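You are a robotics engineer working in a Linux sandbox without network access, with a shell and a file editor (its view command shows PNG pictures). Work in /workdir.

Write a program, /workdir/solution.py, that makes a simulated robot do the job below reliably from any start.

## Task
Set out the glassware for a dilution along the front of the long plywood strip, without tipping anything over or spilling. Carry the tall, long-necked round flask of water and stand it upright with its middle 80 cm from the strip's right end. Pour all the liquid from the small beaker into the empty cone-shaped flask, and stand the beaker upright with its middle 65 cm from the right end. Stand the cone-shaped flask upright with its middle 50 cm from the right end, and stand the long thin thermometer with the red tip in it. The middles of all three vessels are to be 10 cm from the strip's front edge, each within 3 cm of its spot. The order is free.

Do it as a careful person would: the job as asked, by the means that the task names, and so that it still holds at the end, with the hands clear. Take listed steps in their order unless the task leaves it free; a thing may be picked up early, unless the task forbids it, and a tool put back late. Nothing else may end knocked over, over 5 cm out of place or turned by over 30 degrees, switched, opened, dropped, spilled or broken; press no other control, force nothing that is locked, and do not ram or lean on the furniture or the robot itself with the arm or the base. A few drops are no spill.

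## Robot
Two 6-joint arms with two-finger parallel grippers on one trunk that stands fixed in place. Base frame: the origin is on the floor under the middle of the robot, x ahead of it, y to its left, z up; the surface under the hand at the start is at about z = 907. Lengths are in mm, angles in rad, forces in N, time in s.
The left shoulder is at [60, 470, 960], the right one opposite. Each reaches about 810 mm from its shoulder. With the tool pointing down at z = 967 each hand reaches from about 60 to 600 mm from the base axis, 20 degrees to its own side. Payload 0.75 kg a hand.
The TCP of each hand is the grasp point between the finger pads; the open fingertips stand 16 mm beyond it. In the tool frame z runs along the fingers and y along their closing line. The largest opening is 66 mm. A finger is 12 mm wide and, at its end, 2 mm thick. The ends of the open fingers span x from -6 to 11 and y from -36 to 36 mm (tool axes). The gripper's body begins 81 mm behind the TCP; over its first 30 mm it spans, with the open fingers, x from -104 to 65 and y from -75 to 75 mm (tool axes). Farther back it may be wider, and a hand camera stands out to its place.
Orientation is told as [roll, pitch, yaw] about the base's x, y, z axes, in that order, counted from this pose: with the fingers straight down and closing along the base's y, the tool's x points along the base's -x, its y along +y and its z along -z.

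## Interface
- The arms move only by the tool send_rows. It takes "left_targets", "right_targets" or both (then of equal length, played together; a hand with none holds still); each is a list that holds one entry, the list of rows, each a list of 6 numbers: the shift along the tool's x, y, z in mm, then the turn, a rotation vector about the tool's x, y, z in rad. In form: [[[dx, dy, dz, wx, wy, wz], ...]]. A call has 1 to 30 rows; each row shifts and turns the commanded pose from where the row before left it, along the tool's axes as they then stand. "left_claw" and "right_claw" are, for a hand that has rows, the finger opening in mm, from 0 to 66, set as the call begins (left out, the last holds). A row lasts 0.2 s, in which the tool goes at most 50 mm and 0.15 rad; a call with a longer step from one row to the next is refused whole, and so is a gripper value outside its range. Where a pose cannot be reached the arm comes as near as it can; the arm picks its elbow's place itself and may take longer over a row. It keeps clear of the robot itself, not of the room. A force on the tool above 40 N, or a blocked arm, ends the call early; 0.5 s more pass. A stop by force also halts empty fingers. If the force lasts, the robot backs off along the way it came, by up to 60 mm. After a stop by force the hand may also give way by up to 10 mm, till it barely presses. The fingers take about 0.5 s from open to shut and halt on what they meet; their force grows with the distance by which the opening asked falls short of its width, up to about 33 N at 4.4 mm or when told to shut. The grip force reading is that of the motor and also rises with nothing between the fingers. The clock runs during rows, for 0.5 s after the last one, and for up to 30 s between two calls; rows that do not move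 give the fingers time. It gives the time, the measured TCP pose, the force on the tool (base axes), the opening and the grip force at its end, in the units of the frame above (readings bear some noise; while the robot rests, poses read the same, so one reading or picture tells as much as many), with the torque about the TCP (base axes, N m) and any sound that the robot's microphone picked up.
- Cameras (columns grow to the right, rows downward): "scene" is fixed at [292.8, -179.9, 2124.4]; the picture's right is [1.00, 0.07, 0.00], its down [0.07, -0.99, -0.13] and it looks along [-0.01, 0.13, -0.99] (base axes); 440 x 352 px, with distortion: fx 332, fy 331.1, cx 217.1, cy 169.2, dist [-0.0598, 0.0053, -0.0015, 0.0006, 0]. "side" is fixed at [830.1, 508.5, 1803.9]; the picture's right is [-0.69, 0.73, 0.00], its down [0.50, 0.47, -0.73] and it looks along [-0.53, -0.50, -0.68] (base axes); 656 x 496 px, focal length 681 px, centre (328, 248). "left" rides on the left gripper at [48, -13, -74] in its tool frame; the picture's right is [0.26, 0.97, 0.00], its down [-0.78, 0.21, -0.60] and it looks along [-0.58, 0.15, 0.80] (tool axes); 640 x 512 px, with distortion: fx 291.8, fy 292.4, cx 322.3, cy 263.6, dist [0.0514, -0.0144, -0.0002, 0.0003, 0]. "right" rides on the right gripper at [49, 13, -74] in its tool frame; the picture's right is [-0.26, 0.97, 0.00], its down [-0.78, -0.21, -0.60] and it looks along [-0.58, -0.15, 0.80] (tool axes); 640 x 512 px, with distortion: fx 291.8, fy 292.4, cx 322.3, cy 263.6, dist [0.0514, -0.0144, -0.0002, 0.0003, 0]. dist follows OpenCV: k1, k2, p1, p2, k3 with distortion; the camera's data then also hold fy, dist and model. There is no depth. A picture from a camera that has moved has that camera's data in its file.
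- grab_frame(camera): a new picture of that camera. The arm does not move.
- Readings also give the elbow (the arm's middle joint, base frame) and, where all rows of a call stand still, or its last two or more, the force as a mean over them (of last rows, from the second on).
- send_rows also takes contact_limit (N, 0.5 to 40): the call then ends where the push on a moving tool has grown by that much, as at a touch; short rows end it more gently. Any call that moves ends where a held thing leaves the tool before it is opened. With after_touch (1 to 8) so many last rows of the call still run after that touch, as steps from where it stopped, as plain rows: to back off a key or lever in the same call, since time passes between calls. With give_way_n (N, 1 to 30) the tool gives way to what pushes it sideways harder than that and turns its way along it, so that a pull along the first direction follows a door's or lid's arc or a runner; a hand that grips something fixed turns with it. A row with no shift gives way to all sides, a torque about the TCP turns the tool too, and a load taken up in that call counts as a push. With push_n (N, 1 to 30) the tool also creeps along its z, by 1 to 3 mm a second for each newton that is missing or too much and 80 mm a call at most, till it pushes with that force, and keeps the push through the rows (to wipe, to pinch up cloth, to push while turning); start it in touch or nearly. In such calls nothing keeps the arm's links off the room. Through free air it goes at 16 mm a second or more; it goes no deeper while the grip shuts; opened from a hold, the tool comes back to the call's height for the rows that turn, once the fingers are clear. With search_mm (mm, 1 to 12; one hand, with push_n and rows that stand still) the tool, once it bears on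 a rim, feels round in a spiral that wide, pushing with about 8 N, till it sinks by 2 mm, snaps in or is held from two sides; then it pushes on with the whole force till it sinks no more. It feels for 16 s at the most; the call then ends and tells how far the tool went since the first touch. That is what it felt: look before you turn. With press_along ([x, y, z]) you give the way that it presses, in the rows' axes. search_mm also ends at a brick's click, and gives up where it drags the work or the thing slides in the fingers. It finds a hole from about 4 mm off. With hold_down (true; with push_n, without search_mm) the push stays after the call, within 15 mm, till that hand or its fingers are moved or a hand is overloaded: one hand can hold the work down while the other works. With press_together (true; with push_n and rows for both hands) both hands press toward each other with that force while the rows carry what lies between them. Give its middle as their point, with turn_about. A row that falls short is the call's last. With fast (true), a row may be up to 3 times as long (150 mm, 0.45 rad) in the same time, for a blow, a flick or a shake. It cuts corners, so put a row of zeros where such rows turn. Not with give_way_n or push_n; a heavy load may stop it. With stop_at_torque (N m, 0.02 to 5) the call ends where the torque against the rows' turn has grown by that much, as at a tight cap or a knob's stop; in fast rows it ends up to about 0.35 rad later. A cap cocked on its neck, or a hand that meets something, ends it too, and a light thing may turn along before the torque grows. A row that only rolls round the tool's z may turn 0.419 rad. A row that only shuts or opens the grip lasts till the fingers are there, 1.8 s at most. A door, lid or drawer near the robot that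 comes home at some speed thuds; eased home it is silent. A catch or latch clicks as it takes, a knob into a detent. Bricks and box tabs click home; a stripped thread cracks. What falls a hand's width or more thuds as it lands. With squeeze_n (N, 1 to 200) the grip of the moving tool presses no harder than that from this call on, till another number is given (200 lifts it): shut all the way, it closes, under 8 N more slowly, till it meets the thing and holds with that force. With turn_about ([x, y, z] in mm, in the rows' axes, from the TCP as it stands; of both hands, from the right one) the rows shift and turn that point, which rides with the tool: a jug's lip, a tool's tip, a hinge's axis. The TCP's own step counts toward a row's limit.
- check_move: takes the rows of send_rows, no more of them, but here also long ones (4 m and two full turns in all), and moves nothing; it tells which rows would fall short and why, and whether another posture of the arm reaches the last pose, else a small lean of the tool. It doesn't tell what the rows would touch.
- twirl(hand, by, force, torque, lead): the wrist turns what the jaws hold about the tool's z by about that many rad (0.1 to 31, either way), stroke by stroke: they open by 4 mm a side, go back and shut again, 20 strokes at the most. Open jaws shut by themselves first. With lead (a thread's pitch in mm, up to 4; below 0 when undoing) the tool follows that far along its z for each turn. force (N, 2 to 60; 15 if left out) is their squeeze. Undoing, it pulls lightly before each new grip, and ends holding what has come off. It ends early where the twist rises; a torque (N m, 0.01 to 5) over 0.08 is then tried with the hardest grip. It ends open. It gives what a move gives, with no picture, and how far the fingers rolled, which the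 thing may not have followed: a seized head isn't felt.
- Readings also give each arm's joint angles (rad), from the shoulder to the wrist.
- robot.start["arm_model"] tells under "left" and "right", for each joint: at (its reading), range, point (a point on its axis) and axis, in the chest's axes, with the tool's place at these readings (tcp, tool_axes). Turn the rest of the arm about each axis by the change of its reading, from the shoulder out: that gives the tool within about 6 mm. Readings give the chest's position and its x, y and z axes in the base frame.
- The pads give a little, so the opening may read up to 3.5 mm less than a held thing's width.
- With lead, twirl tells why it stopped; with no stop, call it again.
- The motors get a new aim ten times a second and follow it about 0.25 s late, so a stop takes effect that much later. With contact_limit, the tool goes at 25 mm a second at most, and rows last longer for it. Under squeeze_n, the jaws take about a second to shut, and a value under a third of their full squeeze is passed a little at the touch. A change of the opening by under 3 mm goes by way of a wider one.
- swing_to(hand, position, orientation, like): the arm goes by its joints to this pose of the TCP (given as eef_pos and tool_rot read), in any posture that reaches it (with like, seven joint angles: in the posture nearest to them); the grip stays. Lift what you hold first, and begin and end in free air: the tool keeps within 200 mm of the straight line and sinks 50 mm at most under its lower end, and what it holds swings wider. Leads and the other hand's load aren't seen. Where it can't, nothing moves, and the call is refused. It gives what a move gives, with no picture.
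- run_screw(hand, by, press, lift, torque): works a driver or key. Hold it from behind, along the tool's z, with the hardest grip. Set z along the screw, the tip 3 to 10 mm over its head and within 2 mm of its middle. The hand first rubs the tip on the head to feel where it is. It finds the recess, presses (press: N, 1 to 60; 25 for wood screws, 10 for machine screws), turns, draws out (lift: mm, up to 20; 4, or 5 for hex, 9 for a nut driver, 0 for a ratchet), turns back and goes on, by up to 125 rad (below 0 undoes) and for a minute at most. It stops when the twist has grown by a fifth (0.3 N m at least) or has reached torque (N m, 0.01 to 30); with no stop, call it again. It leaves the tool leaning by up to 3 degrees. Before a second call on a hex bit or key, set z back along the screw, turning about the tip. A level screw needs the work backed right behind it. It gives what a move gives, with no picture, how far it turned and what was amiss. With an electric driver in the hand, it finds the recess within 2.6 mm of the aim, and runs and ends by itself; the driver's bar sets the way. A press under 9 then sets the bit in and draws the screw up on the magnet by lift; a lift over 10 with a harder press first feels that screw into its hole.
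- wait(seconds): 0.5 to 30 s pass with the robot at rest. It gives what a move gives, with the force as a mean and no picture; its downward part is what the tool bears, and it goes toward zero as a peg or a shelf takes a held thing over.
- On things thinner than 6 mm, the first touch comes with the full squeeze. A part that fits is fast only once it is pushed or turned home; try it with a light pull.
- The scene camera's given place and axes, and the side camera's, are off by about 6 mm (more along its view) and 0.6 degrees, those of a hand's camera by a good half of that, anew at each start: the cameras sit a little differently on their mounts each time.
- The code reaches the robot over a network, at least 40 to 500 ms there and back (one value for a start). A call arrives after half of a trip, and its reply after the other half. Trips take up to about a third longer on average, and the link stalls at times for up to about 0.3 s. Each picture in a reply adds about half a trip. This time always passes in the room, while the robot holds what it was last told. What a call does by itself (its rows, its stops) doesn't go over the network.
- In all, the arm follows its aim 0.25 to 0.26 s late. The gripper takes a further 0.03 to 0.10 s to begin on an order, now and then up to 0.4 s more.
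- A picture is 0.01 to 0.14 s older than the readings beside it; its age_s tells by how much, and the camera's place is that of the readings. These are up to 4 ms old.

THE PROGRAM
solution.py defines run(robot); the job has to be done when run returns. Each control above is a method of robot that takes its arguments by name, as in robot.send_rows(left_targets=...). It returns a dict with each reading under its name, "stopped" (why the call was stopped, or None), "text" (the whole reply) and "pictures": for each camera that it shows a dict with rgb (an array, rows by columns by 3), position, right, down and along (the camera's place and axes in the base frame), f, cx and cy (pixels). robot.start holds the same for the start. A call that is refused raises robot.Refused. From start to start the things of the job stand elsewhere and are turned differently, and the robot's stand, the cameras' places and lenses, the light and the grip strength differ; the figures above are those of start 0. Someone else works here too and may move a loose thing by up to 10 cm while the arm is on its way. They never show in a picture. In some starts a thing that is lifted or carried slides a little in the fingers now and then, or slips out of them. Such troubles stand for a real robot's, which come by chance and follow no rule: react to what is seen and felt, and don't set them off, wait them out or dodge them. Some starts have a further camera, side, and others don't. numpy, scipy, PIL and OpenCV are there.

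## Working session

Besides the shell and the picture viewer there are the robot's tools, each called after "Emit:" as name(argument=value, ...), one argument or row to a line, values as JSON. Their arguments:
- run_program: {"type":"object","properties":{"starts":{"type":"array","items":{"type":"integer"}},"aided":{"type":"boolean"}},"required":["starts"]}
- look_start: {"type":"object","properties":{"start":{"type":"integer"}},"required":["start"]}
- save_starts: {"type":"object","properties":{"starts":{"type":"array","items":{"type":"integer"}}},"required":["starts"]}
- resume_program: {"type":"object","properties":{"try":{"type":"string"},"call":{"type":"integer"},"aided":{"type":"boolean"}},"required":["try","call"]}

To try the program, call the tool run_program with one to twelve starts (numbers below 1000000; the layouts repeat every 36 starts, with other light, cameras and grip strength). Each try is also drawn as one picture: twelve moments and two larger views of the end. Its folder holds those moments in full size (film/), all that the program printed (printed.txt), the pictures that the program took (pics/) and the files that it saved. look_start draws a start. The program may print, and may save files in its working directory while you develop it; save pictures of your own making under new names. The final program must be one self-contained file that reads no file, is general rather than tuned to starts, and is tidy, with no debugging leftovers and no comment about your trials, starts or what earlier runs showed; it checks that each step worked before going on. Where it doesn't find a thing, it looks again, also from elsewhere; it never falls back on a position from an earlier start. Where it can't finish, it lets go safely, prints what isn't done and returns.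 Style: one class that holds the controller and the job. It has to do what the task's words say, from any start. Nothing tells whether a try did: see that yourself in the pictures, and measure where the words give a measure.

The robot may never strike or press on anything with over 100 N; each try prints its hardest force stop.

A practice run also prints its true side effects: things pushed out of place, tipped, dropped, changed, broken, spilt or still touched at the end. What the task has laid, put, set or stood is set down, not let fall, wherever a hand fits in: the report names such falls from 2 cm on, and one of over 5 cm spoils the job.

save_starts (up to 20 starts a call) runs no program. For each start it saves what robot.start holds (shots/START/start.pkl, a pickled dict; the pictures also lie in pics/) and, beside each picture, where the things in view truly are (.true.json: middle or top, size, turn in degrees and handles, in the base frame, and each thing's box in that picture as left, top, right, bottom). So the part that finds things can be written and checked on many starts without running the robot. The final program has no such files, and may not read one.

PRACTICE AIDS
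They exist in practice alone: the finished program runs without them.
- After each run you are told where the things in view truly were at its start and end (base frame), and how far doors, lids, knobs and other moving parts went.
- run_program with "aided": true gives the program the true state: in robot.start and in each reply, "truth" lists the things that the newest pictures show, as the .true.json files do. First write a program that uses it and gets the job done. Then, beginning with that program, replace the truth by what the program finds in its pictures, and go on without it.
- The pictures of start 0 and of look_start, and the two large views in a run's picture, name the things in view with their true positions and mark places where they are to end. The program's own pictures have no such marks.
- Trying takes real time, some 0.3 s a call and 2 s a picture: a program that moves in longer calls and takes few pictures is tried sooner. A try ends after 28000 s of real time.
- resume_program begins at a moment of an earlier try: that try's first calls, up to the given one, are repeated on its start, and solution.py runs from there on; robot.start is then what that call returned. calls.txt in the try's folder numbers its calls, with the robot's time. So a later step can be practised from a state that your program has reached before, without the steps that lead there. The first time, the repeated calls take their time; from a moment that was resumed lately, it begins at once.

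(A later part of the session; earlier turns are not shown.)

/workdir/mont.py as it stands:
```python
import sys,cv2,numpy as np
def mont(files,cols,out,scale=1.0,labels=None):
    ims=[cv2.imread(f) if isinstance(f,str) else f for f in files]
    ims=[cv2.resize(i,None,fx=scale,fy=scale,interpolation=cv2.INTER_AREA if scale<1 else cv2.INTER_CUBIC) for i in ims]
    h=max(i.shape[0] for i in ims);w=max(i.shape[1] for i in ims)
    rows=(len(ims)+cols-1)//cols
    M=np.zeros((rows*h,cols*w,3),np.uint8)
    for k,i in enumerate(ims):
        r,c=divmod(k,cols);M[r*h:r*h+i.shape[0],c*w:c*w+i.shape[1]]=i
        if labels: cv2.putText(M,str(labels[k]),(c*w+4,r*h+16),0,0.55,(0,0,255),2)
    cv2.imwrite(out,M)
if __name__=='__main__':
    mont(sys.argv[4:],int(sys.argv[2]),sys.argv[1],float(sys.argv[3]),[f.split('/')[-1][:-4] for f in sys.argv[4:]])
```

```bash
cd /workdir && cat src/g_plan.py; cat src/dev_rec.py src/dev4.py src/final_run.py 2>/dev/null || cat dev_rec.py dev4.py final_run.py
```

```text
    # ------------------------------------------------------------------ clearance

    @staticmethod
    def height(name):
        return THINGS[name].outline[-1, 0]

    @staticmethod
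    def radius(name, height):
        return np.interp(height, *THINGS[name].outline.T)

    def surface(self, name):
        """Points all over a thing or an arm; the thermometer in the flask may lean any way."""
        if name in HANDS:
            frames = self.true_chain(name, self.joints(name))
            return np.vstack([carry(frames[k], grid(*np.linspace(low, high, 3).T).reshape(-1, 3))
                              for k, low, high in ARM_BOXES + ((6, (0, -36, -20), (0, 36, 16)),)])
        heights = np.linspace(0, self.height(name), int(self.height(name) / 18) + 2)
        radii, pose = self.radius(name, heights), self.place[name]
        if name == ROD and self.inserted:
            radii, pose = np.interp(heights, (130, 300), (10, 55)), self.place[CONE]
        around = heading(np.linspace(0, 2 * np.pi, int(3 + radii.max() / 4), endpoint=False))
        return carry(pose, (radii[:, None, None] * around + heights[:, None, None] * UP).reshape(-1, 3))

    def gaps(self, hand, path, names, opening=OPEN):
        """At each posture of a path, the least distance from an arm to some things.

        With no opening, the fingers are left out.
        """
        points = np.vstack([self.surface(name) for name in names])
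        frames = self.true_chain(hand, path)
        local = {k: carry(np.linalg.inv(frames[k]), points) for k in {box[0] for box in ARM_BOXES}}
        gaps = [norm(local[k] - np.clip(local[k], low, high)) for k, low, high in ARM_BOXES]
        if opening is not None:
            z = np.clip(local[6][..., 2], FINGER[-1, 0], FINGER[0, 0])
            size = np.stack([np.interp(-z, -FINGER[:, 0], column) for column in FINGER.T[1:]], -1)
            aside = np.maximum(np.abs(local[6][..., :2]) - size - (0, opening / 2), 0)
            gaps.append(np.hypot(0.9 * norm(aside), local[6][..., 2] - z))
        return np.min(gaps, (0, 2))

    def load(self, name):
        """All that is lifted with a thing."""
        return [CONE, ROD] if name == CONE and self.inserted else [name]

    def is_clear(self, hand, path, name, hold=None):
        """Whether a hand on its way to a thing, from it or with it keeps clear of all else."""
        path = path[np.linspace(0, len(path) - 1, len(path) // 2 + 1).astype(int)]
        others = [other for other in self.standing() + [OTHER[hand]] if other not in self.load(name)]
        tools = self.tool(hand, path)
        from_ends = norm(tools[:, None, :3, 3] - tools[[0, -1], :3, 3]).min(1)
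        needed = np.minimum(self.margin + 0.12 * from_ends, MARGINS[0])
        if hold is not None:
            local = carry(np.linalg.inv(tools @ hold), np.vstack([self.surface(o) for o in others]))
            level = np.clip(local[..., 2], 0, self.height(name))
            aside = np.maximum(norm(local[..., :2]) - self.radius(name, level), 0)
            if (np.hypot(aside, local[..., 2] - level).min(1) < 0.7 * needed).any():
                return False
        return (self.gaps(hand, path, others, OPEN if hold is None else THINGS[name].width) > needed).all()

    def route(self, hand, q, poses, name, hold=None):
        """The joints' path from q straight through some poses, or None if it is not free."""
        path = self.postures(hand, line(self.tool(hand, q), *poses), q)
        if path is None or not self.is_steady(path[1:]) or not self.is_clear(hand, path, name, hold):
            return None
        return path

    def is_steady(self, path):
        """Whether the wrist stays bent enough not to whirl round."""
        return np.abs(path[:, 4]).min() > 0.18 + self.margin / 180

    def transit(self, hand, goal):
        """A path through the air to a posture, as high as it takes to stay clear of the things."""
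        q, names = self.joints(hand), self.standing() + [OTHER[hand]]
        paths = [joint_line(q, q + rise * RAISE, goal + rise * RAISE, goal) for rise in (0, 0.2, 0.4)]
        return max(paths, key=lambda path: min(self.gaps(hand, path, names).min(), MARGINS[0]) // 5)

    # ------------------------------------------------------------------ planning

    def first(self, options, *arguments):
        """The first of some options, with as much room around it as can be had."""
        for margin in MARGINS:
            self.margin = margin
            for option in options(*arguments):
                return option
        return None

    def bearing(self, hand, point):
        return np.arctan2(*(point - self.shoulder[hand])[1::-1])

    def raised(self, hand, pose, height):
        """A pose raised to a height over the table, and drawn in if it would be out of reach."""
        pose = shifted(pose, max(self.table + height - pose[2, 3], 1) * UP)
        wrist = pose[:3, 3] - LINKS[4:, 2].sum() * pose[:3, 2] - self.shoulder[hand]
        excess = norm(wrist[:2]) - np.sqrt(max(575 ** 2 - wrist[2] ** 2, 0))
        return shifted(pose, -max(excess, 0) * unit(wrist * [1, 1, 0]))

    def way_out(self, hand, grasp, back=50.0):
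        """The poses by which a hand leaves a thing: back along the fingers, then up."""
        near = shifted(grasp, -back * grasp[:3, 2])
        return near, self.raised(hand, near, HOVER)

    def grasps(self, name):
        """Hands and poses that could take a thing, the handiest first."""
        thing, pose, found = THINGS[name], self.place[name], []
        for hand in HANDS:
            far = norm(self.middle(name) - self.shoulder[hand])
            if name == ROD:
                for off, slant, roll in itertools.product((0, 30, -20), (0, 12, -12, 24), (0, np.pi)):
                    axes = attitude(np.arctan2(*pose[1::-1, 2]), (90 + slant) * DEG, roll)
                    point = pose[:3, 3] + (thing.grip + off) * pose[:3, 2]
                    lowest = FINGER[0, 0] * axes[2, 2] - FINGER[0, 1] * abs(axes[2, 0])
                    point = point + (self.table - lowest - point[2]) / axes[2, 2] * axes[:, 2]
                    found.append((far + abs(off) + 5 * abs(slant) + roll, hand, frame(axes, point)))
            else:
                point = pose[:3, 3] + thing.grip * UP
                for (rank, dip), off in itertools.product(enumerate(thing.dips), range(-80, 81, 20)):
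                    axes = attitude(self.bearing(hand, point) + off * DEG, dip * DEG)
                    found.append((far + 35 * rank + abs(off), hand, frame(axes, point)))
        return [option[1:] for option in sorted(found, key=lambda option: option[0])]

    def pickups(self, name, spot, pours=False):
        """Ways to take a thing after which the rest of its step can be done."""
        for hand, grasp in self.grasps(name):
            q = self.postures(hand, grasp)
            out = None if q is None else self.route(hand, q[0], self.way_out(hand, grasp), name)
            if out is None or self.gaps(hand, out, self.load(name), None).min() < MARGINS[-1]:
                continue
            held = SimpleNamespace(
                hand=hand, name=name, grasp=grasp, hover=out[-1], spot=spot, pours=pours,
                origin=self.place[name], hold=np.linalg.inv(grasp) @ self.place[name])
            if name == ROD:
                rest = self.insertions(held, q[0])
            elif pours:
                rest = (way for there, _ in itertools.islice(self.pourings(held, q[0]), 2)
                        for way in self.placings(held, there[-1]))
            else:
                rest = self.placings(held, q[0])
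            if next(rest, None) is not None:
                yield held

    def carryings(self, held, q, end):
        """Free paths that take a held vessel to a pose of the tool, the lowest first."""
        def lifted(pose, height):
            return shifted(pose, max(self.table + height - (pose @ held.hold)[2, 3], 0) * UP)

        start = lifted(self.tool(held.hand, q), LIFT)
        between, across = line(start, end), unit(np.cross(UP, (end - start)[:3, 3]))
        detours = [[shifted(between[len(between) // 2], d * across)] for d in (0, 50, -50, 100, -100)]
        detours += [[lifted(start, height), lifted(end, height)] for height in (50, 110, 180, 245)]
        for detour in detours:
            path = self.route(held.hand, q, [start, *detour, end], held.name, held.hold)
            if path is not None:
                feet = (np.linalg.inv(self.strip) @ self.tool(held.hand, path) @ held.hold)[:, 0, 3]
                off_middle = np.abs(feet - STRIP_DEPTH / 2)
                if off_middle.max() < max(*off_middle[[0, -1]] + 5, STRIP_DEPTH / 2 - 40):
                    yield path

    def turned_ways(self, held, q, point):
        """Poses of the tool with the held thing upright on a point, the least wrist travel first."""
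        poses = frame(turn(np.arange(0, 360, 12)[:, None] * DEG * UP), point) @ np.linalg.inv(held.hold)
        found = [(pose, self.postures(held.hand, pose)) for pose in poses]
        return sorted(((pose, there[0]) for pose, there in found if there is not None),
                      key=lambda option: norm(option[1] - q) + abs(option[1][3]) / 2)

    def placings(self, held, q):
        """Paths to just over a held vessel's spot from which the hand can set it down and leave."""
        hand = held.hand
        for down, there in self.turned_ways(held, q, held.spot):
            if (self.is_clear(hand, there[None], held.name, held.hold)
                    and self.route(hand, there, self.way_out(hand, down), held.name) is not None):
                yield from self.carryings(held, q, shifted(down, LIFT * UP))

    def pour_poses(self, held, upright, toward):
        """Poses of the tool that tip the beaker, toward a level direction, into the flask."""
        mouth = self.place[CONE][:3, 3] + self.height(CONE) * UP
        top = self.height(BEAKER)
        lip = (upright @ held.hold)[:3, 3] + top * UP + self.radius(BEAKER, top) * toward
        past, over = (np.interp(TILTS, POUR[:, 0], column)[:, None] for column in POUR.T[1:])
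        tipped = np.array([about(tilt * np.cross(UP, toward), lip) @ upright for tilt in TILTS])
        return shifted(tipped, mouth + past * toward + over * UP - lip)

    def pourings(self, held, q):
        """Paths to the flask and through the pour, those with the calmest arm first."""
        hand, found, width = held.hand, [], THINGS[BEAKER].width
        for upright, _ in self.turned_ways(held, q, self.place[CONE][:3, 3] + 100 * UP)[:10]:
            for side in (55, -55, 45, -45, 35, -35):
                toward = heading(np.arctan2(*upright[1::-1, 2]) + side * DEG)
                tip = self.postures(hand, self.pour_poses(held, upright, toward))
                if tip is not None and self.is_steady(tip):
                    found.append((norm(np.diff(tip, axis=0)).sum() + norm(tip[0] - q) / 2, tip))
        for _, tip in sorted(found, key=lambda option: option[0]):
            if (self.gaps(hand, tip[::2], [CONE], width).min() > 3 + self.margin / 6
                    and self.gaps(hand, tip[::2], [ROUND, OTHER[hand]], width).min() > self.margin):
                for there in itertools.islice(self.carryings(held, q, self.tool(hand, tip[0])), 1):
                    yield there, tip

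    def insertions(self, held, q):
        """Paths that bring the thermometer upright over the flask, from where it can go in."""
        hand = held.hand
        up = self.route(hand, q, [self.raised(hand, self.tool(hand, q), h) for h in (40, 200)],
                        ROD, held.hold)
        for down, there in self.turned_ways(held, q, self.place[CONE][:3, 3]) if up is not None else ():
            over = self.route(hand, there, [shifted(down, (self.height(CONE) + 50) * UP)], CONE)
            if over is None or self.route(hand, there, self.way_out(hand, down, 100), CONE) is None:
                continue
            for rise in (0.0, 0.2, 0.4):
                swing = joint_line(up[-1], (up[-1] + over[-1]) / 2 + rise * RAISE, over[-1])
                ends = carry(self.tool(hand, swing) @ held.hold, np.outer((0, self.height(ROD)), UP))
                if ends[..., 2].min() > self.table + 110 and self.is_clear(hand, swing, ROD, held.hold):
                    yield np.vstack([up, swing])

    def is_placed(self, name):
        return name in self.standing() and norm(self.place[name][:3, 3] - self.goal[name]) < 15

    def undone(self):
        """The things with which something is still to be done, in their best order."""
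        done = {name: self.is_placed(name) for name in VESSELS} | {ROD: self.inserted}
        return [name for name in (BEAKER, CONE, ROUND, ROD)
                if not done[name] or (name == BEAKER and not self.poured)]

    def steps(self, moves):
        """Ways to do the next step of the job, or one of some moves that makes room for it."""
        first = self.undone()[0]
        step = first, self.goal.get(first), first == BEAKER and not self.poured
        yield from self.pickups(*step)
        for name, spot in moves:
            origin, self.place[name] = self.place[name], frame(position=spot)
            helps = next(self.pickups(*step), None) is not None
            self.place[name] = origin
            if helps:
                yield from self.pickups(name, spot)

    def moves_aside(self):
        """Each vessel with the nearest spots at which it would be out of the way."""
        spots = carry(self.strip, grid((70, 150, 230), np.arange(200, 1100, 60), 0).reshape(-1, 3))
        for name in sorted(VESSELS, key=self.is_placed):
            taken = np.vstack([self.surface(other) for other in THINGS if other != name]
                              + [self.goal[other] for other in VESSELS if other != name])
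            room = norm((spots[:, None] - taken)[..., :2]).min(1)
            way = norm(spots - self.place[name][:3, 3])
            for k in [k for k in way.argsort() if room[k] > 120 and way[k] > 70][:4]:
                yield name, spots[k]

    def choose_step(self):
        """The next pickup; vessels are set aside only where nothing else helps."""
        onward = [(name, self.goal[name]) for name in VESSELS if not self.is_placed(name)]
        step = self.first(self.steps, onward)
        for move in onward + [(ROD, None)] * (self.poured and not self.inserted):
            step = step or self.first(self.pickups, *move)
        step = step or self.first(self.steps, list(self.moves_aside()))
        if step is None:
            raise Setback("no step has a free way")
        return step


RESUME = None
class Recorder:
    def __init__(self, robot):
        self.robot, self.start, self.Refused = robot, robot.start, robot.Refused
        self.prefix = []
        if RESUME:
            import pickle
            self.prefix = pickle.load(open('/workdir/runs/%s/log.pkl' % RESUME[0], 'rb'))[:RESUME[1] + 1]
            for r in self.prefix:
                for p in r.get('pictures', {}).values(): p['rgb'] = cv2.imdecode(p.pop('png'), 1)
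            self.start = self.prefix[0]
        self.log = [self.start]
    def __getattr__(self, name):
        def call(**kw):
            r = self.prefix[len(self.log)] if len(self.log) < len(self.prefix) else getattr(self.robot, name)(**kw)
            if 'call' in r and r['call'] != (name, kw): note('DIVERGED', len(self.log), name, r['call'][0])
            r['call'] = (name, kw)
            self.log.append(r)
            return r
        return call
    def truth(self, name):
        for r in self.log[::-1]:
            for o in r.get('truth', []):
                if name in o['name']: return o

_LOG = []
def note(*a):
    _LOG.append(' '.join(str(np.round(x, 2)) if isinstance(x, (np.ndarray, float, np.floating)) else str(x) for x in a))

def run(robot):
    import pickle
    np.set_printoptions(suppress=True, linewidth=200)
    rec = Recorder(robot)
    job = Dev(rec)
    try:
        job.run()
    finally:
        open('notes.txt', 'w').write('\n'.join(_LOG) + '\n')
        for r in rec.log:
            for p in r.get('pictures', {}).values():
                p['png'] = cv2.imencode('.png', np.ascontiguousarray(p.pop('rgb')))[1]
        pickle.dump(rec.log, open('log.pkl', 'wb'))
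        pickle.dump(dict(errors=job.errors, table=job.table, slack={v.camera: v.slack for v in job.views if v.camera not in HANDS}, extra=getattr(job,'extra',None)), open('cal.pkl', 'wb'))


TN = {ROUND: 'measuring', BEAKER: 'beaker', CONE: 'conical', ROD: 'thermometer'}
class Dev(Job):
    def trace(self, *a):
        note(len(self.robot.log) - 1, '%.0fs' % self.reading['t'], *a)
        if a[0] in ('check', 'hold', 'find') and a[1] in self.place and self.robot.truth(TN[a[1]]):
            t = self.robot.truth(TN[a[1]]); n = a[1]
            pose = self.tool(self.held.hand) @ self.held.hold if a[0] == 'hold' else self.place[n]
            _LOG[-1] += '   true-est %s' % (np.array(t['centre']) - (pose @ [0, 0, self.height(n) / 2, 1])[:3]).round(0)
        self.extra = getattr(self, 'extra', [])
        self.extra.append(dict(call=len(self.robot.log) - 1, what=a[0], place=dict(self.place), goal=self.goal, strip=self.strip, lost=set(self.lost), poured=self.poured, inserted=self.inserted, held=self.held and dict(vars(self.held))))
    def drive(self, paths, pace=32.0):
        super().drive(paths, pace)
        for h, p in paths.items():
            note('      drive', len(self.robot.log) - 1, h, self.tool(h)[:3, 3].round(), (self.tool(h) - self.tool(h, p[-1]))[:3, 3].round(1), (1000*self.trim[h]).round(), self.reading[h+'_ft_force'], self.opening(h), self.reading.get('sound', ''))


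def run(robot):
    Job(robot).run()
```

```bash
cd /workdir && cat src/d_calib.py src/e_see.py; cat show.py slides.py
```

```text
    # ------------------------------------------------------------------ cameras

    @staticmethod
    def camera_pose(picture):
        u, _, vt = np.linalg.svd(np.array([picture["right"], picture["down"], picture["along"]]).T)
        return frame(u @ vt, picture["position"])

    def look(self, camera, picture=None):
        """Takes a picture and tells where its camera truly was."""
        picture = picture or self.robot.grab_frame(camera=camera)["pictures"][camera]
        lens = np.array([[picture["f"], 0, picture["cx"]],
                         [0, picture.get("fy", picture["f"]), picture["cy"]], [0, 0, 1]])
        view = SimpleNamespace(
            camera=camera, rgb=np.ascontiguousarray(picture["rgb"], np.uint8), lens=lens,
            dist=np.array(picture.get("dist", np.zeros(5)), float), read=self.camera_pose(picture),
            q={h: self.joints(h) for h in HANDS}, opening={h: self.opening(h) for h in HANDS},
            slack=np.zeros(6), edges={}, depth=None)
        if camera not in HANDS:
            view.slack = next((v.slack for v in self.views if v.camera == camera), view.slack)
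        view.pose = self.corrected(view)
        return view

    def corrected(self, view, errors=None):
        pose = view.read
        if view.camera in HANDS:
            hand, q = view.camera, view.q[view.camera]
            errors = self.errors[hand] if errors is None else errors
            base = shifted(about(errors[:3], self.shoulder[hand]), errors[3:6])
            read, true = self.chain(hand, [q, q + errors[6:12]])[-1]
            pose = base @ true @ np.linalg.inv(read) @ pose @ frame(turn(errors[12:15]), errors[15:])
        return frame(turn(view.slack[:3]) @ pose[:3, :3], pose[:3, 3] + view.slack[3:])

    @staticmethod
    def project(view, points):
        local = (points - view.pose[:3, 3]) @ view.pose[:3, :3]
        x, y = np.moveaxis(local[..., :2] / np.maximum(local[..., 2:], 1e-3), -1, 0)
        k1, k2, p1, p2, k3 = view.dist
        r2 = x * x + y * y
        gain = 1 + r2 * (k1 + r2 * (k2 + r2 * k3))
        bent = np.stack([x * gain + 2 * p1 * x * y + p2 * (r2 + 2 * x * x),
                         y * gain + p1 * (r2 + 2 * y * y) + 2 * p2 * x * y], -1)
        pixels = bent * np.diag(view.lens)[:2] + view.lens[:2, 2]
        return np.where((r2 < 2.6)[..., None], pixels, -1e3)

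    @staticmethod
    def rays(view, pixels):
        """Directions through pixels, in the camera's axes."""
        flat = cv2.undistortPoints(np.array(pixels, float).reshape(-1, 1, 2), view.lens, view.dist)
        return unit(np.c_[flat[:, 0], np.ones(len(flat))])

    # ------------------------------------------------------------------ calibration

    @staticmethod
    def wooden(rgb):
        red, green, blue = np.moveaxis(rgb.astype(np.float32), -1, 0)
        return (red > 120) & (green > 0.68 * red) & (green < 1.1 * red) & (blue < 0.88 * green)

    def remember(self, view):
        """Adds a view to those that calibrate the robot, and matches it with them."""
        grey = cv2.cvtColor(view.rgb, cv2.COLOR_RGB2GRAY)
        keys, marks = cv2.SIFT_create(1800, contrastThreshold=0.01).detectAndCompute(grey, None)
        if len(keys) < 20:
            return
        view.pixels = np.array([k.pt for k in keys]) - 0.25
        view.rays = self.rays(view, view.pixels)
        view.marks = np.sqrt(marks / (marks.sum(1, keepdims=True) + 1e-6))
        view.on_wood = self.wooden(sample(cv2.blur(view.rgb, (9, 9)), view.pixels))
        for index, other in enumerate(self.views):
            likeness = view.marks @ other.marks.T
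            a, b = np.arange(len(likeness)), likeness.argmax(1)
            best = likeness[a, b]
            good = best >= likeness.max(0)[b]
            likeness[a, b] = 0
            good &= 1 - best < 0.64 * (1 - likeness.max(1))
            good &= norm(view.pixels - other.pixels[b]) > 4
            a, b = a[good], b[good]
            if len(a) >= 8 and norm((view.pose - other.pose)[:3, 3]) > 30:
                self.matches.append((len(self.views), index, view.rays[a], other.rays[b],
                                     view.on_wood[a] & other.on_wood[b]))
        self.views.append(view)

    def misfits(self, i, j, rays_a, rays_b, on_wood):
        """Angles by which matched rays miss each other, and miss each other on the table top.

        Each comes with its slopes for the two cameras' turns and shifts and the table's height.
        """
        pose_a, pose_b = self.views[i].pose, self.views[j].pose
        a, b = rays_a @ pose_a[:3, :3].T, rays_b @ pose_b[:3, :3].T
        gap = pose_a[:3, 3] - pose_b[:3, 3]
        along, normal = unit(gap), np.cross(a, b)
        miss = normal @ along
        turn_a, turn_b = np.cross(a, np.cross(b, along)), np.cross(b, np.cross(along, a))
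        shift = (normal - miss[:, None] * along) / norm(gap)
        size = np.hypot(norm(turn_a), norm(turn_b))[:, None] + 0.02
        slopes = np.c_[turn_a, shift, turn_b, -shift, np.zeros(len(a))]
        yield miss[:, None] / size, (slopes / size)[:, None]

        flat = on_wood & (a[:, 2] < -0.35) & (b[:, 2] < -0.35)
        spots, slopes, size = [], [], 0
        for pose, ray in ((pose_a, a[flat]), (pose_b, b[flat])):
            arm = ray * (self.table - pose[2, 3]) / ray[:, 2:]
            onto = np.eye(3)[:2] - (ray[:, :2] / ray[:, 2:])[:, :, None] * UP
            spots.append((pose[:3, 3] + arm)[:, :2])
            slopes.append(np.concatenate([np.cross(arm[:, None], onto), onto], 2))
            size = np.hypot(size, norm(arm) / ray[:, 2])
        rise = slopes[1][..., 5:] - slopes[0][..., 5:]
        yield ((spots[0] - spots[1]) / size[:, None],
               np.concatenate([slopes[0], -slopes[1], rise], 2) / size[:, None, None])

    def calibrate(self, tolerances):
        """Fits the arms' errors, the fixed cameras' poses and the table's height to the matches."""
        arm = np.r_[np.array([0.4, 0.5, 0.1]) * DEG, 2, 2, 2, np.array([1, 1, 1, 3, 2, 3]) * DEG,
                    np.array([0.3, 0.3, 0.3]) * DEG, 3, 3, 4]
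        spread = np.concatenate([arm, arm] + [
            np.repeat([0.03 * DEG, 0.25] if v.camera in HANDS else [0.6 * DEG, 6], 3)
            for v in self.views] + [[10]])
        size = 6 * len(self.views) + 1
        links = np.c_[np.zeros((size, 36)), np.eye(size)]
        for i, view in enumerate(self.views):
            for k in range(18 if view.camera in HANDS else 0):
                nudged = self.corrected(view, self.errors[view.camera] + 1e-4 * np.eye(18)[k])
                change = np.r_[turn_of(nudged @ np.linalg.inv(view.pose)),
                               (nudged - view.pose)[:3, 3]]
                links[6 * i:6 * i + 6, 18 * HANDS.index(view.camera) + k] = change / 1e-4
        for tolerance in tolerances:
            curvature, pull = np.zeros((size, size)), np.zeros(size)
            for match in self.matches:
                where = np.r_[6 * match[0] + np.arange(6), 6 * match[1] + np.arange(6), size - 1]
                for miss, slopes in itertools.islice(self.misfits(*match), 1 + (tolerance < 0.01)):
                    trust = 1 / (1 + (norm(miss) / tolerance) ** 2) / max(tolerance / 2, 2e-3)
                    slopes = (slopes * trust[:, None, None]).reshape(-1, 13)
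                    curvature[np.ix_(where, where)] += slopes.T @ slopes
                    pull[where] += slopes.T @ (miss * trust[:, None]).ravel()
            now = np.concatenate([self.errors[h] for h in HANDS]
                                 + [v.slack for v in self.views] + [[0]])
            step = -np.linalg.solve(links.T @ curvature @ links + np.diag(spread ** -2.0),
                                    links.T @ pull + now / spread ** 2)
            self.table += step[-1]
            for hand, change in zip(HANDS, step[:36].reshape(2, 18)):
                self.errors[hand] += change
            for view, change in zip(self.views, step[36:-1].reshape(-1, 6)):
                view.slack += change
                view.pose = self.corrected(view)

    # ------------------------------------------------------------------ seeing glass

    def depth(self, view):
        """For each pixel, how far one sees before an arm is in the way."""
        if view.depth is None:
            hulls = []
            for hand in HANDS:
                frames = np.linalg.inv(view.pose) @ self.true_chain(hand, view.q[hand])
                finger = np.array([(x, view.opening[hand] / 2 + y, z + 1) for z, half, thick in FINGER
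                                   for x in (-half, half) for y in (-1, thick)])
                hulls += [carry(frames[6], finger * [1, side, 1]) for side in (-1, 1)]
                hulls += [carry(frames[k], grid(*zip(low, high)).reshape(-1, 3))
                          for k, low, high in ARM_BOXES if hand != view.camera]
            view.depth = np.full(view.rgb.shape[:2], 1e4, np.float32)
            for hull in sorted(hulls, key=lambda points: -norm(points).mean()):
                if hull[:, 2].max() > 20:
                    pixels = (hull[:, :2] / np.maximum(hull[:, 2:], 5) * np.diag(view.lens)[:2]
                              + view.lens[:2, 2])
                    cv2.fillConvexPoly(view.depth, cv2.convexHull(pixels.astype(np.int32)),
                                       norm(hull).mean())
        return view.depth

    def in_sight(self, view, points, pixels):
        return sample(self.depth(view), pixels.round()) > norm(points - view.pose[:3, 3])

    @staticmethod
    def edges(view, scale):
        """For each pixel, which way an edge runs there (as a doubled angle) and how plainly.

        The picture is smoothed to suit things that it shows at a scale in pixels a mm.
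        """
        size = np.clip(round(2 * scale / 1.2) / 2, 1, 4)
        if size not in view.edges:
            image = blurred(view.rgb.astype(np.float32), 0.8 * size)
            dx, dy = (cv2.Sobel(image, -1, *order, scale=size / 8) for order in ((1, 0), (0, 1)))
            parts = blurred(np.dstack([(dx * dx - dy * dy).mean(2), (2 * dx * dy).mean(2),
                                       (dx * dx + dy * dy).mean(2)]), 0.9 * size)
            power = parts[..., 2:]
            view.edges[size] = parts[..., :2] / (power + 9) * (1 - 4 / (np.sqrt(power) + 10))
        return view.edges[size]

    @staticmethod
    def spots(view, hue, size):
        """How much redder (hue 0) or yellower (1) than all around them spots of a size are."""
        shades = np.log(blurred(view.rgb[..., hue:hue + 2].astype(np.float32), 0.8) + 40)
        around = np.ones((2 * int(size) + 3,) * 2, np.uint8)
        return cv2.morphologyEx(shades[..., 0] - shades[..., 1], cv2.MORPH_TOPHAT, around)

    def contour(self, view, name, poses):
        """Points of a thing's outline and rings at some poses, their tangents, and which there are."""
        thing, top = THINGS[name], self.height(name)
        heights = np.linspace(3, top - 6, int(8 + top / 12))
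        radii = self.radius(name, heights) - thing.inset
        slopes = (self.radius(name, heights + 2) - self.radius(name, heights - 2)) / 4
        eye = np.einsum("nji,nj->ni", poses[:, :3, :3], view.pose[:3, 3] - poses[:, :3, 3])
        graze = (radii - slopes * (heights - eye[:, 2:])) / (norm(eye[:, :2])[:, None] + 1e-6)
        facing, half = np.arctan2(eye[:, 1:2], eye[:, :1]), np.arccos(np.clip(graze, -1, 1))
        points, tangents, shown = [], [], []
        for side in (-1, 1):
            out = heading(facing + side * half)
            points.append(radii[:, None] * out + heights[:, None] * UP)
            tangents.append(unit(np.cross(out - slopes[:, None] * UP, points[-1] - eye[:, None])))
            shown.append(np.abs(graze) < 1)
        for height, radius in thing.rings:
            out = heading(facing + np.linspace(0, 2 * np.pi, 20, endpoint=False))
            points.append(radius * out + height * UP)
            tangents.append(np.cross(UP, out))
            shown.append(np.ones(out.shape[:2]))
        return (carry(poses, np.concatenate(points, 1)),
                np.concatenate(tangents, 1) @ np.swapaxes(poses[:, :3, :3], 1, 2),
                np.concatenate(shown, 1))

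    def support(self, views, name, poses, step):
        """How well some views bear out a thing at each pose (0 to 0.7), and how much of it they see."""
        total, seen = np.zeros(len(poses)), np.zeros(len(poses))
        middles = poses[:, :3, 3] + self.height(name) / 2 * poses[:, :3, 2]
        for view in views:
            scale = view.lens[0, 0] / norm(middles - view.pose[:3, 3])
            edges = blurred(self.edges(view, np.median(scale)), 0.3 * step * np.median(scale))
            for part in np.array_split(np.arange(len(poses)), len(poses) // 500 + 1):
                points, tangents, shown = self.contour(view, name, poses[part])
                pixels = self.project(view, points)
                x, y = np.moveaxis(unit(self.project(view, points + tangents) - pixels), -1, 0)
                a, b = np.moveaxis(sample(edges, pixels), -1, 0)
                weight = shown * self.in_sight(view, points, pixels) * np.minimum(scale[part, None], 1)
                total[part] += (weight * (a * (y * y - x * x) - 2 * b * x * y)).mean(1)
                seen[part] += weight.mean(1)
        if name == ROD:
            total = 0.7 * total + 0.17 * seen
            for hue, along in enumerate(MARKS):
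                total *= self.marked(views, hue, poses[:, :3, 3] + along * poses[:, :3, 2], step) ** 0.5
        return total / (seen + 0.05 + 0.04 * len(views)), seen

    def marked(self, views, hue, points, step):
        """How plainly (0 to 1) the thermometer's red tip or yellow collar shows at each point."""
        total, seen = 0.025, 0.05
        for view in views:
            pixels, scale = self.project(view, points), view.lens[0, 0] / norm(points - view.pose[:3, 3])
            size, detail = 8 * np.median(scale), np.minimum(scale, 0.7)
            weight = self.in_sight(view, points, pixels) * detail ** 2
            if weight.any():
                spots = sample(blurred(self.spots(view, hue, size), size * (0.25 + step / 40)), pixels)
                total = total + weight * spots ** 2 / (spots ** 2 + (0.14 * detail) ** 2)
            seen = seen + weight
        return total / seen

    def fit(self, views, name, pose, step, slides, turns=(0, 0, 0), axes=None):
        """The best borne out pose of a thing near a given one, and its support.

        The thing slides along some axes and turns about them, by default those of the base through
        its middle. A turn is told by how far it moves the thing's ends.
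        """
        lever = self.height(name) / 2
        axes = frame(position=pose[:3, 3] + lever * pose[:3, 2]) if axes is None else axes
        counts, best = np.ceil(np.r_[slides, turns] / step), np.zeros(6)
        while True:
            moves = best + step * grid(*(np.arange(-n, n + 1) for n in counts)).reshape(-1, 6)
            poses = axes @ frame(turn(moves[:, 3:] / lever), moves[:, :3]) @ np.linalg.inv(axes) @ pose
            scores, _ = self.support(views, name, poses, step)
            best = moves[scores.argmax()]
            if step < 1:
                return poses[scores.argmax()], scores.max()
            counts, step = 2 * np.sign(counts), step / 2

    def refit(self, views, name, pose, reach):
        """Fits a thing that rests on the table, within some reach of a pose."""
        return self.fit(views, name, pose, 6 if reach > 20 else 3, (reach, reach, 0),
                        (0, 0, 3 * (name == ROD)))

    def from_above(self, views, points, values):
        """The mean, over the views that see them, of what a function of a view gives at points."""
        total, seen = 0, 0
        for view in views:
            pixels = self.project(view, points)
            weight = self.in_sight(view, points, pixels) / norm(points - view.pose[:3, 3])
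            total, seen = total + weight * sample(values(view), pixels), seen + weight
        return (total / (seen + 1e-4)).astype(np.float32)

    # ------------------------------------------------------------------ finding things

    @staticmethod
    def woodness(view):
        _, green, blue = np.moveaxis(view.rgb.astype(np.float32), -1, 0)
        return np.clip(green - blue, 0, green / 5) + green / 8

    def find_strip(self, views):
        """Finds the strip's front edge and right end, and from them the vessels' spots."""
        xs, ys = np.arange(100, 800, 4.0), np.arange(-1000, 1000, 4.0)
        wood = blurred(self.from_above(views, grid(xs, ys, self.table)[:, :, 0], self.woodness), 1)

        def contrast(points, inward):
            inside, outside = (sample(wood, ((points + d * inward)[..., 1::-1] - (ys[0], xs[0])) / 4)
                               for d in (5, -5))
            return np.clip(inside - outside, -40, 60).mean(-1)

        x, yaw = grid(np.arange(150, 480.0), np.arange(-12, 12, 0.2) * DEG).reshape(-1, 2).T
        back, left = heading(yaw)[:, None], heading(yaw + np.pi / 2)[:, None]
        front = contrast(x[:, None, None] * back + np.arange(-350, 550, 20)[:, None] * left, back)
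        x, back, left = x[front.argmax()], back[front.argmax(), 0], left[front.argmax(), 0]
        y = np.arange(-900, -200.0)
        end = contrast(y[:, None, None] * left + (x + np.arange(15, 240, 8))[:, None] * back, left)
        if min(front.max(), end.max()) < 10:
            raise Setback("the strip's edges are not to be seen")
        self.strip = frame(np.c_[back, left, UP], x * back + y[end.argmax()] * left + self.table * UP)
        self.goal = {name: (self.strip @ [FROM_FRONT, THINGS[name].spot, 0, 1])[:3] for name in VESSELS}

    def find(self, views, name, reach=np.inf):
        """Searches the strip, within reach of where a thing last was, and tells if it is found."""
        step = 3.0 if name == ROD else 7.0
        spots = carry(self.strip, grid(np.arange(-70, 400, step), np.arange(-50, 1250, step), 0)[:, :, 0])
        free = np.ones(spots.shape[:2], bool)
        if name in self.place:
            free &= norm((spots - self.place[name][:3, 3])[..., :2]) < reach
        if name == ROD:
            starts = self.rod_guesses(views, spots + 4.5 * UP, free)
        else:
            for other in set(VESSELS).intersection(self.standing()) - {name}:
                free &= norm(spots - self.place[other][:3, 3]) > 55
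            starts = frame(position=spots[free])
        scores, found = self.support(views, name, starts, 6.0)[0], []
        if name in self.place:
            pose, score = self.refit(views, name, self.place[name], 3)
            found.append((pose, score + DOUBT))
        middles = carry(starts, self.height(name) / 2 * UP[None])[:, 0]
        for _ in range(3):
            found.append(self.refit(views, name, starts[scores.argmax()], 9))
            scores[norm(middles - middles[scores.argmax()]) < 30] = -1
        pose, score = max(found, key=lambda option: option[1])
        self.trace("find", name, len(views), pose[:3, 3], [round(f[1], 2) for f in found])
        if score > THINGS[name].plain:
            self.place[name] = pose
            self.lost.discard(name)
        return score > THINGS[name].plain

    def rod_guesses(self, views, spots, free):
        """Poses of the thermometer in all directions from each of the reddest spots."""
        red = self.from_above(views, spots, lambda view: blurred(self.spots(view, 0, 7), 1.5))
        peaks = np.where(free & (red >= cv2.dilate(red, np.ones((9, 9)))), red, -1)
        tips = spots.reshape(-1, 1, 3)[np.argsort(-peaks.ravel())[:12]]
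        axes = np.array([attitude(yaw, 0) for yaw in np.arange(0, 360, 1.2) * DEG])
        return frame(axes, tips - MARKS[0] * axes[:, :, 2]).reshape(-1, 4, 4)
"""show.py run [from to] : compact notes"""
import sys,re
run=sys.argv[1];rng=list(map(int,sys.argv[2:4]))
for l in open(f'/workdir/runs/{run}/notes.txt'):
    l=l.strip();m=re.match(r'(drive )?(\d+)',l)
    if not m: print(l[:150]);continue
    k=int(m[2])
    l=re.sub(r"np.float64\(([-\d.]+)\)",r"\1",l);l=re.sub(r"\('scene'[^)]*\)","ALL",l).replace("('left', 'right')","LR").replace('conical flask','cone').replace('round flask','round').replace('thermometer','rod')
    l=re.sub(r' +',' ',l).replace('. ',' ').replace('.]',']').replace('[ ','[').replace(' ]',']').replace('true-est','T')
    if rng:
        if rng[0]<=k<=rng[1] and (len(sys.argv)<5 or re.search(sys.argv[4],l)): print(l[:170])
    elif not m[1] and ' check ' not in l: print(l[:150])
"""true motion of held things relative to the tool, and moves of standing things"""
from off import *
def light(run):
    L=pickle.load(open(run+'/log.pkl','rb'));job=Off(Fake(L[0]));c=pickle.load(open(run+'/cal.pkl','rb'));job.errors=c['errors'];return job,L,c
if __name__=='__main__':
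  for r in sys.argv[1:]:
    job,L,c=light(r);last={};tg={}
    for k,x in enumerate(L):
        if 't' in x: job.reading=x
        extra=[key for key in x if not re.match('left|right|chest|t$|text|stop|pictures|call|truth|taken|arm_model',key)] if (re:=__import__('re')) else 0
        if extra: print(r[5:],k,[(e,x[e]) for e in extra])
        for h in HANDS:
            if 'call' in x and x['call'][1].get(h+'_claw')==0: tg[h]=job.reading['t']
        if not x.get('pictures'): continue
        for o in x.get('truth',[]):
            n=[a for a in TN if TN[a]==o['name']]
            if not n: continue
            n=n[0];p=np.array(o['centre']);hs=[h for h in HANDS if abs(job.opening(h)-THINGS[n].width)<4 and norm(job.tool(h)[:3,3]-p)<130]
            key=(hs[0],tg[hs[0]]) if hs else None
            rel=(np.linalg.inv(job.tool(hs[0]))@[*p,1])[:3] if hs else p
            if n in last:
                k0,key0,rel0,p0=last[n]
                if key0==key and norm(rel-rel0)>5: print(r[5:],k0,k,n,'held %.0fs'%(job.reading['t']-key[1]) if hs else 'MOVED',(rel-rel0).round(),'foot',o.get('foot_top_z',[907])[0]-907,'tilt',o.get('tilt'), job.opening(hs[0]) if hs else '')
                if key0 is None and hs and n!=ROD and o.get('foot_top_z',[907])[0]-907<7: print(r[5:],k,n,'low after lift',o.get('foot_top_z',[907])[0]-907,o.get('tilt'))
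            last[n]=k,key,rel,p
```

```bash
cd /workdir && export OMP_NUM_THREADS=1 OPENBLAS_NUM_THREADS=1; cat t15.py off.py; timeout 500 python t15.py runs/011_start4 runs/011_start5 runs/011_start6 runs/011_start7 runs/011_start8 2>&1 | cut -c1-220 | head -50; df -h /workdir | tail -1; du -sh runs
```

```text
from slides import *
for r in sys.argv[1:]:
    job,L,c=light(r)
    for k,x in enumerate(L):
        if 'call' in x and x['call'][1].get('right_claw')==0 and x['right_eef_pos'][2]<935 and abs(x['right_tool_rot'][1])<.5:
            o=[]
            for y in [y for y in L[:k+1] if 't' in y][-5:]:
                job.reading=y;o.append('%.1f/%.0f'%(job.tool('right')[2,3]-job.table,y['right_ft_force'][2]))
            T=job.tool('right')
            print(r[9:],k,*o,x['right_grip_width'],x['right_mean force'],bool(x['stopped']),T[:2,3].round(),T[2,:2])
"""offline harness: job,views,log = replay(run)"""
import pickle,sys,os,numpy as np,cv2,importlib
import solution as S
from solution import *
from mont import mont
np.set_printoptions(suppress=True,linewidth=200,precision=2)
class Fake:
    Refused=Exception
    def __init__(s,start): s.start=start
def loadlog(run,keep=None):
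    L=pickle.load(open(run+'/log.pkl','rb'))
    for k,r in enumerate(L):
        if keep is not None and k and k not in keep: r['pictures']={}
        for p in r.get('pictures',{}).values():
            if 'png' in p: p['rgb']=cv2.imdecode(p.pop('png'),1)
    return L
class Off(Job):
    verbose=False
    def trace(s,*a):
        if s.verbose: print(*[round(x,2) if isinstance(x,float) else x for x in a])
def replay(run,keep=None,recal=False,ncal=18,stride=1):
    L=loadlog(run,keep);job=Off(Fake(L[0]));V=[]
    for k,r in enumerate(L):
        if 't' in r: job.reading=r
        for c,p in r.get('pictures',{}).items():
            v=job.look(c,p);v.call=k;v.truth={o['name']:o for o in r.get('truth',[])};v.reading=job.reading;V.append(v)
    if recal or not os.path.exists(run+'/cal.pkl'):
        for v in (V[:4]+V[4::stride])[:ncal]: job.remember(v)
        job.calibrate(np.r_[np.geomspace(0.2, 0.003, 14), [0.003] * 3])
        c=dict(errors=job.errors,table=job.table,slack={v.camera: v.slack for v in job.views if v.camera not in HANDS})
        if not recal: pickle.dump(c,open(run+'/cal.pkl','wb'))
    else:
        c=pickle.load(open(run+'/cal.pkl','rb'));job.errors=c['errors'];job.table=c['table'];job.views=V[:18]
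    for v in V:
        if v.camera in c['slack']: v.slack=c['slack'][v.camera]
        v.pose=job.corrected(v)
    return job,V,L
def upright(job,v,c,w,h,res):
    a=unit(c-v.pose[:3,3]);r=unit(np.cross(a,UP));d=np.cross(a,r)
    X,Y=np.meshgrid((np.arange(w)-w/2)*res,(np.arange(h)-h/2)*res)
    im=cv2.remap(v.rgb,job.project(v,c+X[...,None]*r+Y[...,None]*d).astype(np.float32),None,cv2.INTER_CUBIC)
    def f(P):
        q=P-v.pose[:3,3];s=norm(c-v.pose[:3,3])/(q@a)/res;return np.stack([q@r*s+w/2,q@d*s+h/2],-1)
    return im[...,::-1].copy(),f
TN={ROUND:'measuring flask',BEAKER:'small beaker',CONE:'conical flask',ROD:'lab thermometer'}
def state(job,run,call,L=None):
    """restore the job's beliefs as of a call"""
    ex=pickle.load(open(run+'/cal.pkl','rb'))['extra']
    e=[x for x in ex if x['call']>=call][0]
    job.place=dict(e['place']);job.goal=e['goal'];job.strip=e['strip'];job.lost=set(e['lost']);job.poured=e['poured'];job.inserted=e['inserted'];job.held=e['held'] and SimpleNamespace(**e['held'])
    if L: job.reading=[r for r in L[:call+1] if 't' in r][-1]
def at(V,*calls): return [v for v in V if v.call in calls]
def draw(job,v,name,pose,im,f,col=(0,0,255)):
    p,_,s=job.contour(v,name,pose[None]);ok=job.in_sight(v,p,job.project(v,p))[0]
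    for x,o in zip(f(p[0])[s[0]>0],ok[s[0]>0]): cv2.circle(im,tuple((x*16).astype(int)),14,col if o else (255,0,0),-1,cv2.LINE_AA,4)
def groups(path,want=lambda g:True):
    D=pickle.load(open(path,'rb'));job=Off(Fake(D['start']));c=D['cal'];job.errors=c['errors'];job.table=c['table']
    T0=D['groups'][0]['truth']
    A=np.array([T0[TN[n]]['centre'][:2] for n in THINGS]);B=np.array([(D['found'][n]@[0,0,job.height(n)/2,1])[:2] for n in THINGS])
    a=(A-A.mean(0))@[1,1j];b=(B-B.mean(0))@[1,1j];z=(b@a.conj())/(a@a.conj())
    def conv(p): w=z*((np.array(p[:2])-A.mean(0))@[1,1j]);return np.r_[B.mean(0)+[w.real,w.imag],p[2]-907+job.table]
    for g in D['groups']:
        if not want(g): continue
        V=[]
        for cam,p,reading,k in g['pics']:
            job.reading=reading;v=job.look(cam,dict(p,rgb=cv2.imdecode(p['png'],1)));v.call=k
            if cam in c['slack']: v.slack=c['slack'][cam];v.pose=job.corrected(v)
            V.append(v)
        e=g['state'];job.goal=e['goal'];job.strip=e['strip'];job.lost=set();job.poured=e['poured'];job.inserted=e['inserted'];job.held=e['held'] and SimpleNamespace(**e['held'])
        job.place={};g['mid']={}
        for n in THINGS:
            t=g['truth'][TN[n]];p=g['mid'][n]=conv(t['centre'])
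            job.place[n]=frame(position=[*p[:2],job.table]) if n!=ROD else frame(attitude(t['yaw']*DEG,0),np.r_[p[:2],job.table+4.5]-150*heading(np.array(t['yaw']*DEG)))
        if g['truth'][TN[ROD]]['centre'][2]>1000 and not job.held: job.inserted=True
        yield job,V,g
start4 180 13.5/8 11.5/12 11.5/24 12.2/14 11.1/12 9.6 [-4.12, -0.76, 11.16] False [ 372. -371.] [0.   0.01]
start5 185 19.9/7 17.2/12 17.5/21 17.5/4 16.7/7 9.6 [-0.74, -1.42, 7.03] False [ 420. -340.] [0. 0.]
start6 171 65.8/7 16.6/8 15.6/18 15.1/9 15.1/11 9.4 [1.72, 1.74, 9.71] False [ 323. -208.] [-0.  0.]
start7 236 66.6/-5 17.0/7 15.9/13 16.4/14 15.4/10 9.4 [4.9, 3.9, 10.17] False [ 518. -215.] [0. 0.]
/dev/vda        252G  6.4G   75G   8% /
4.1G	runs
```

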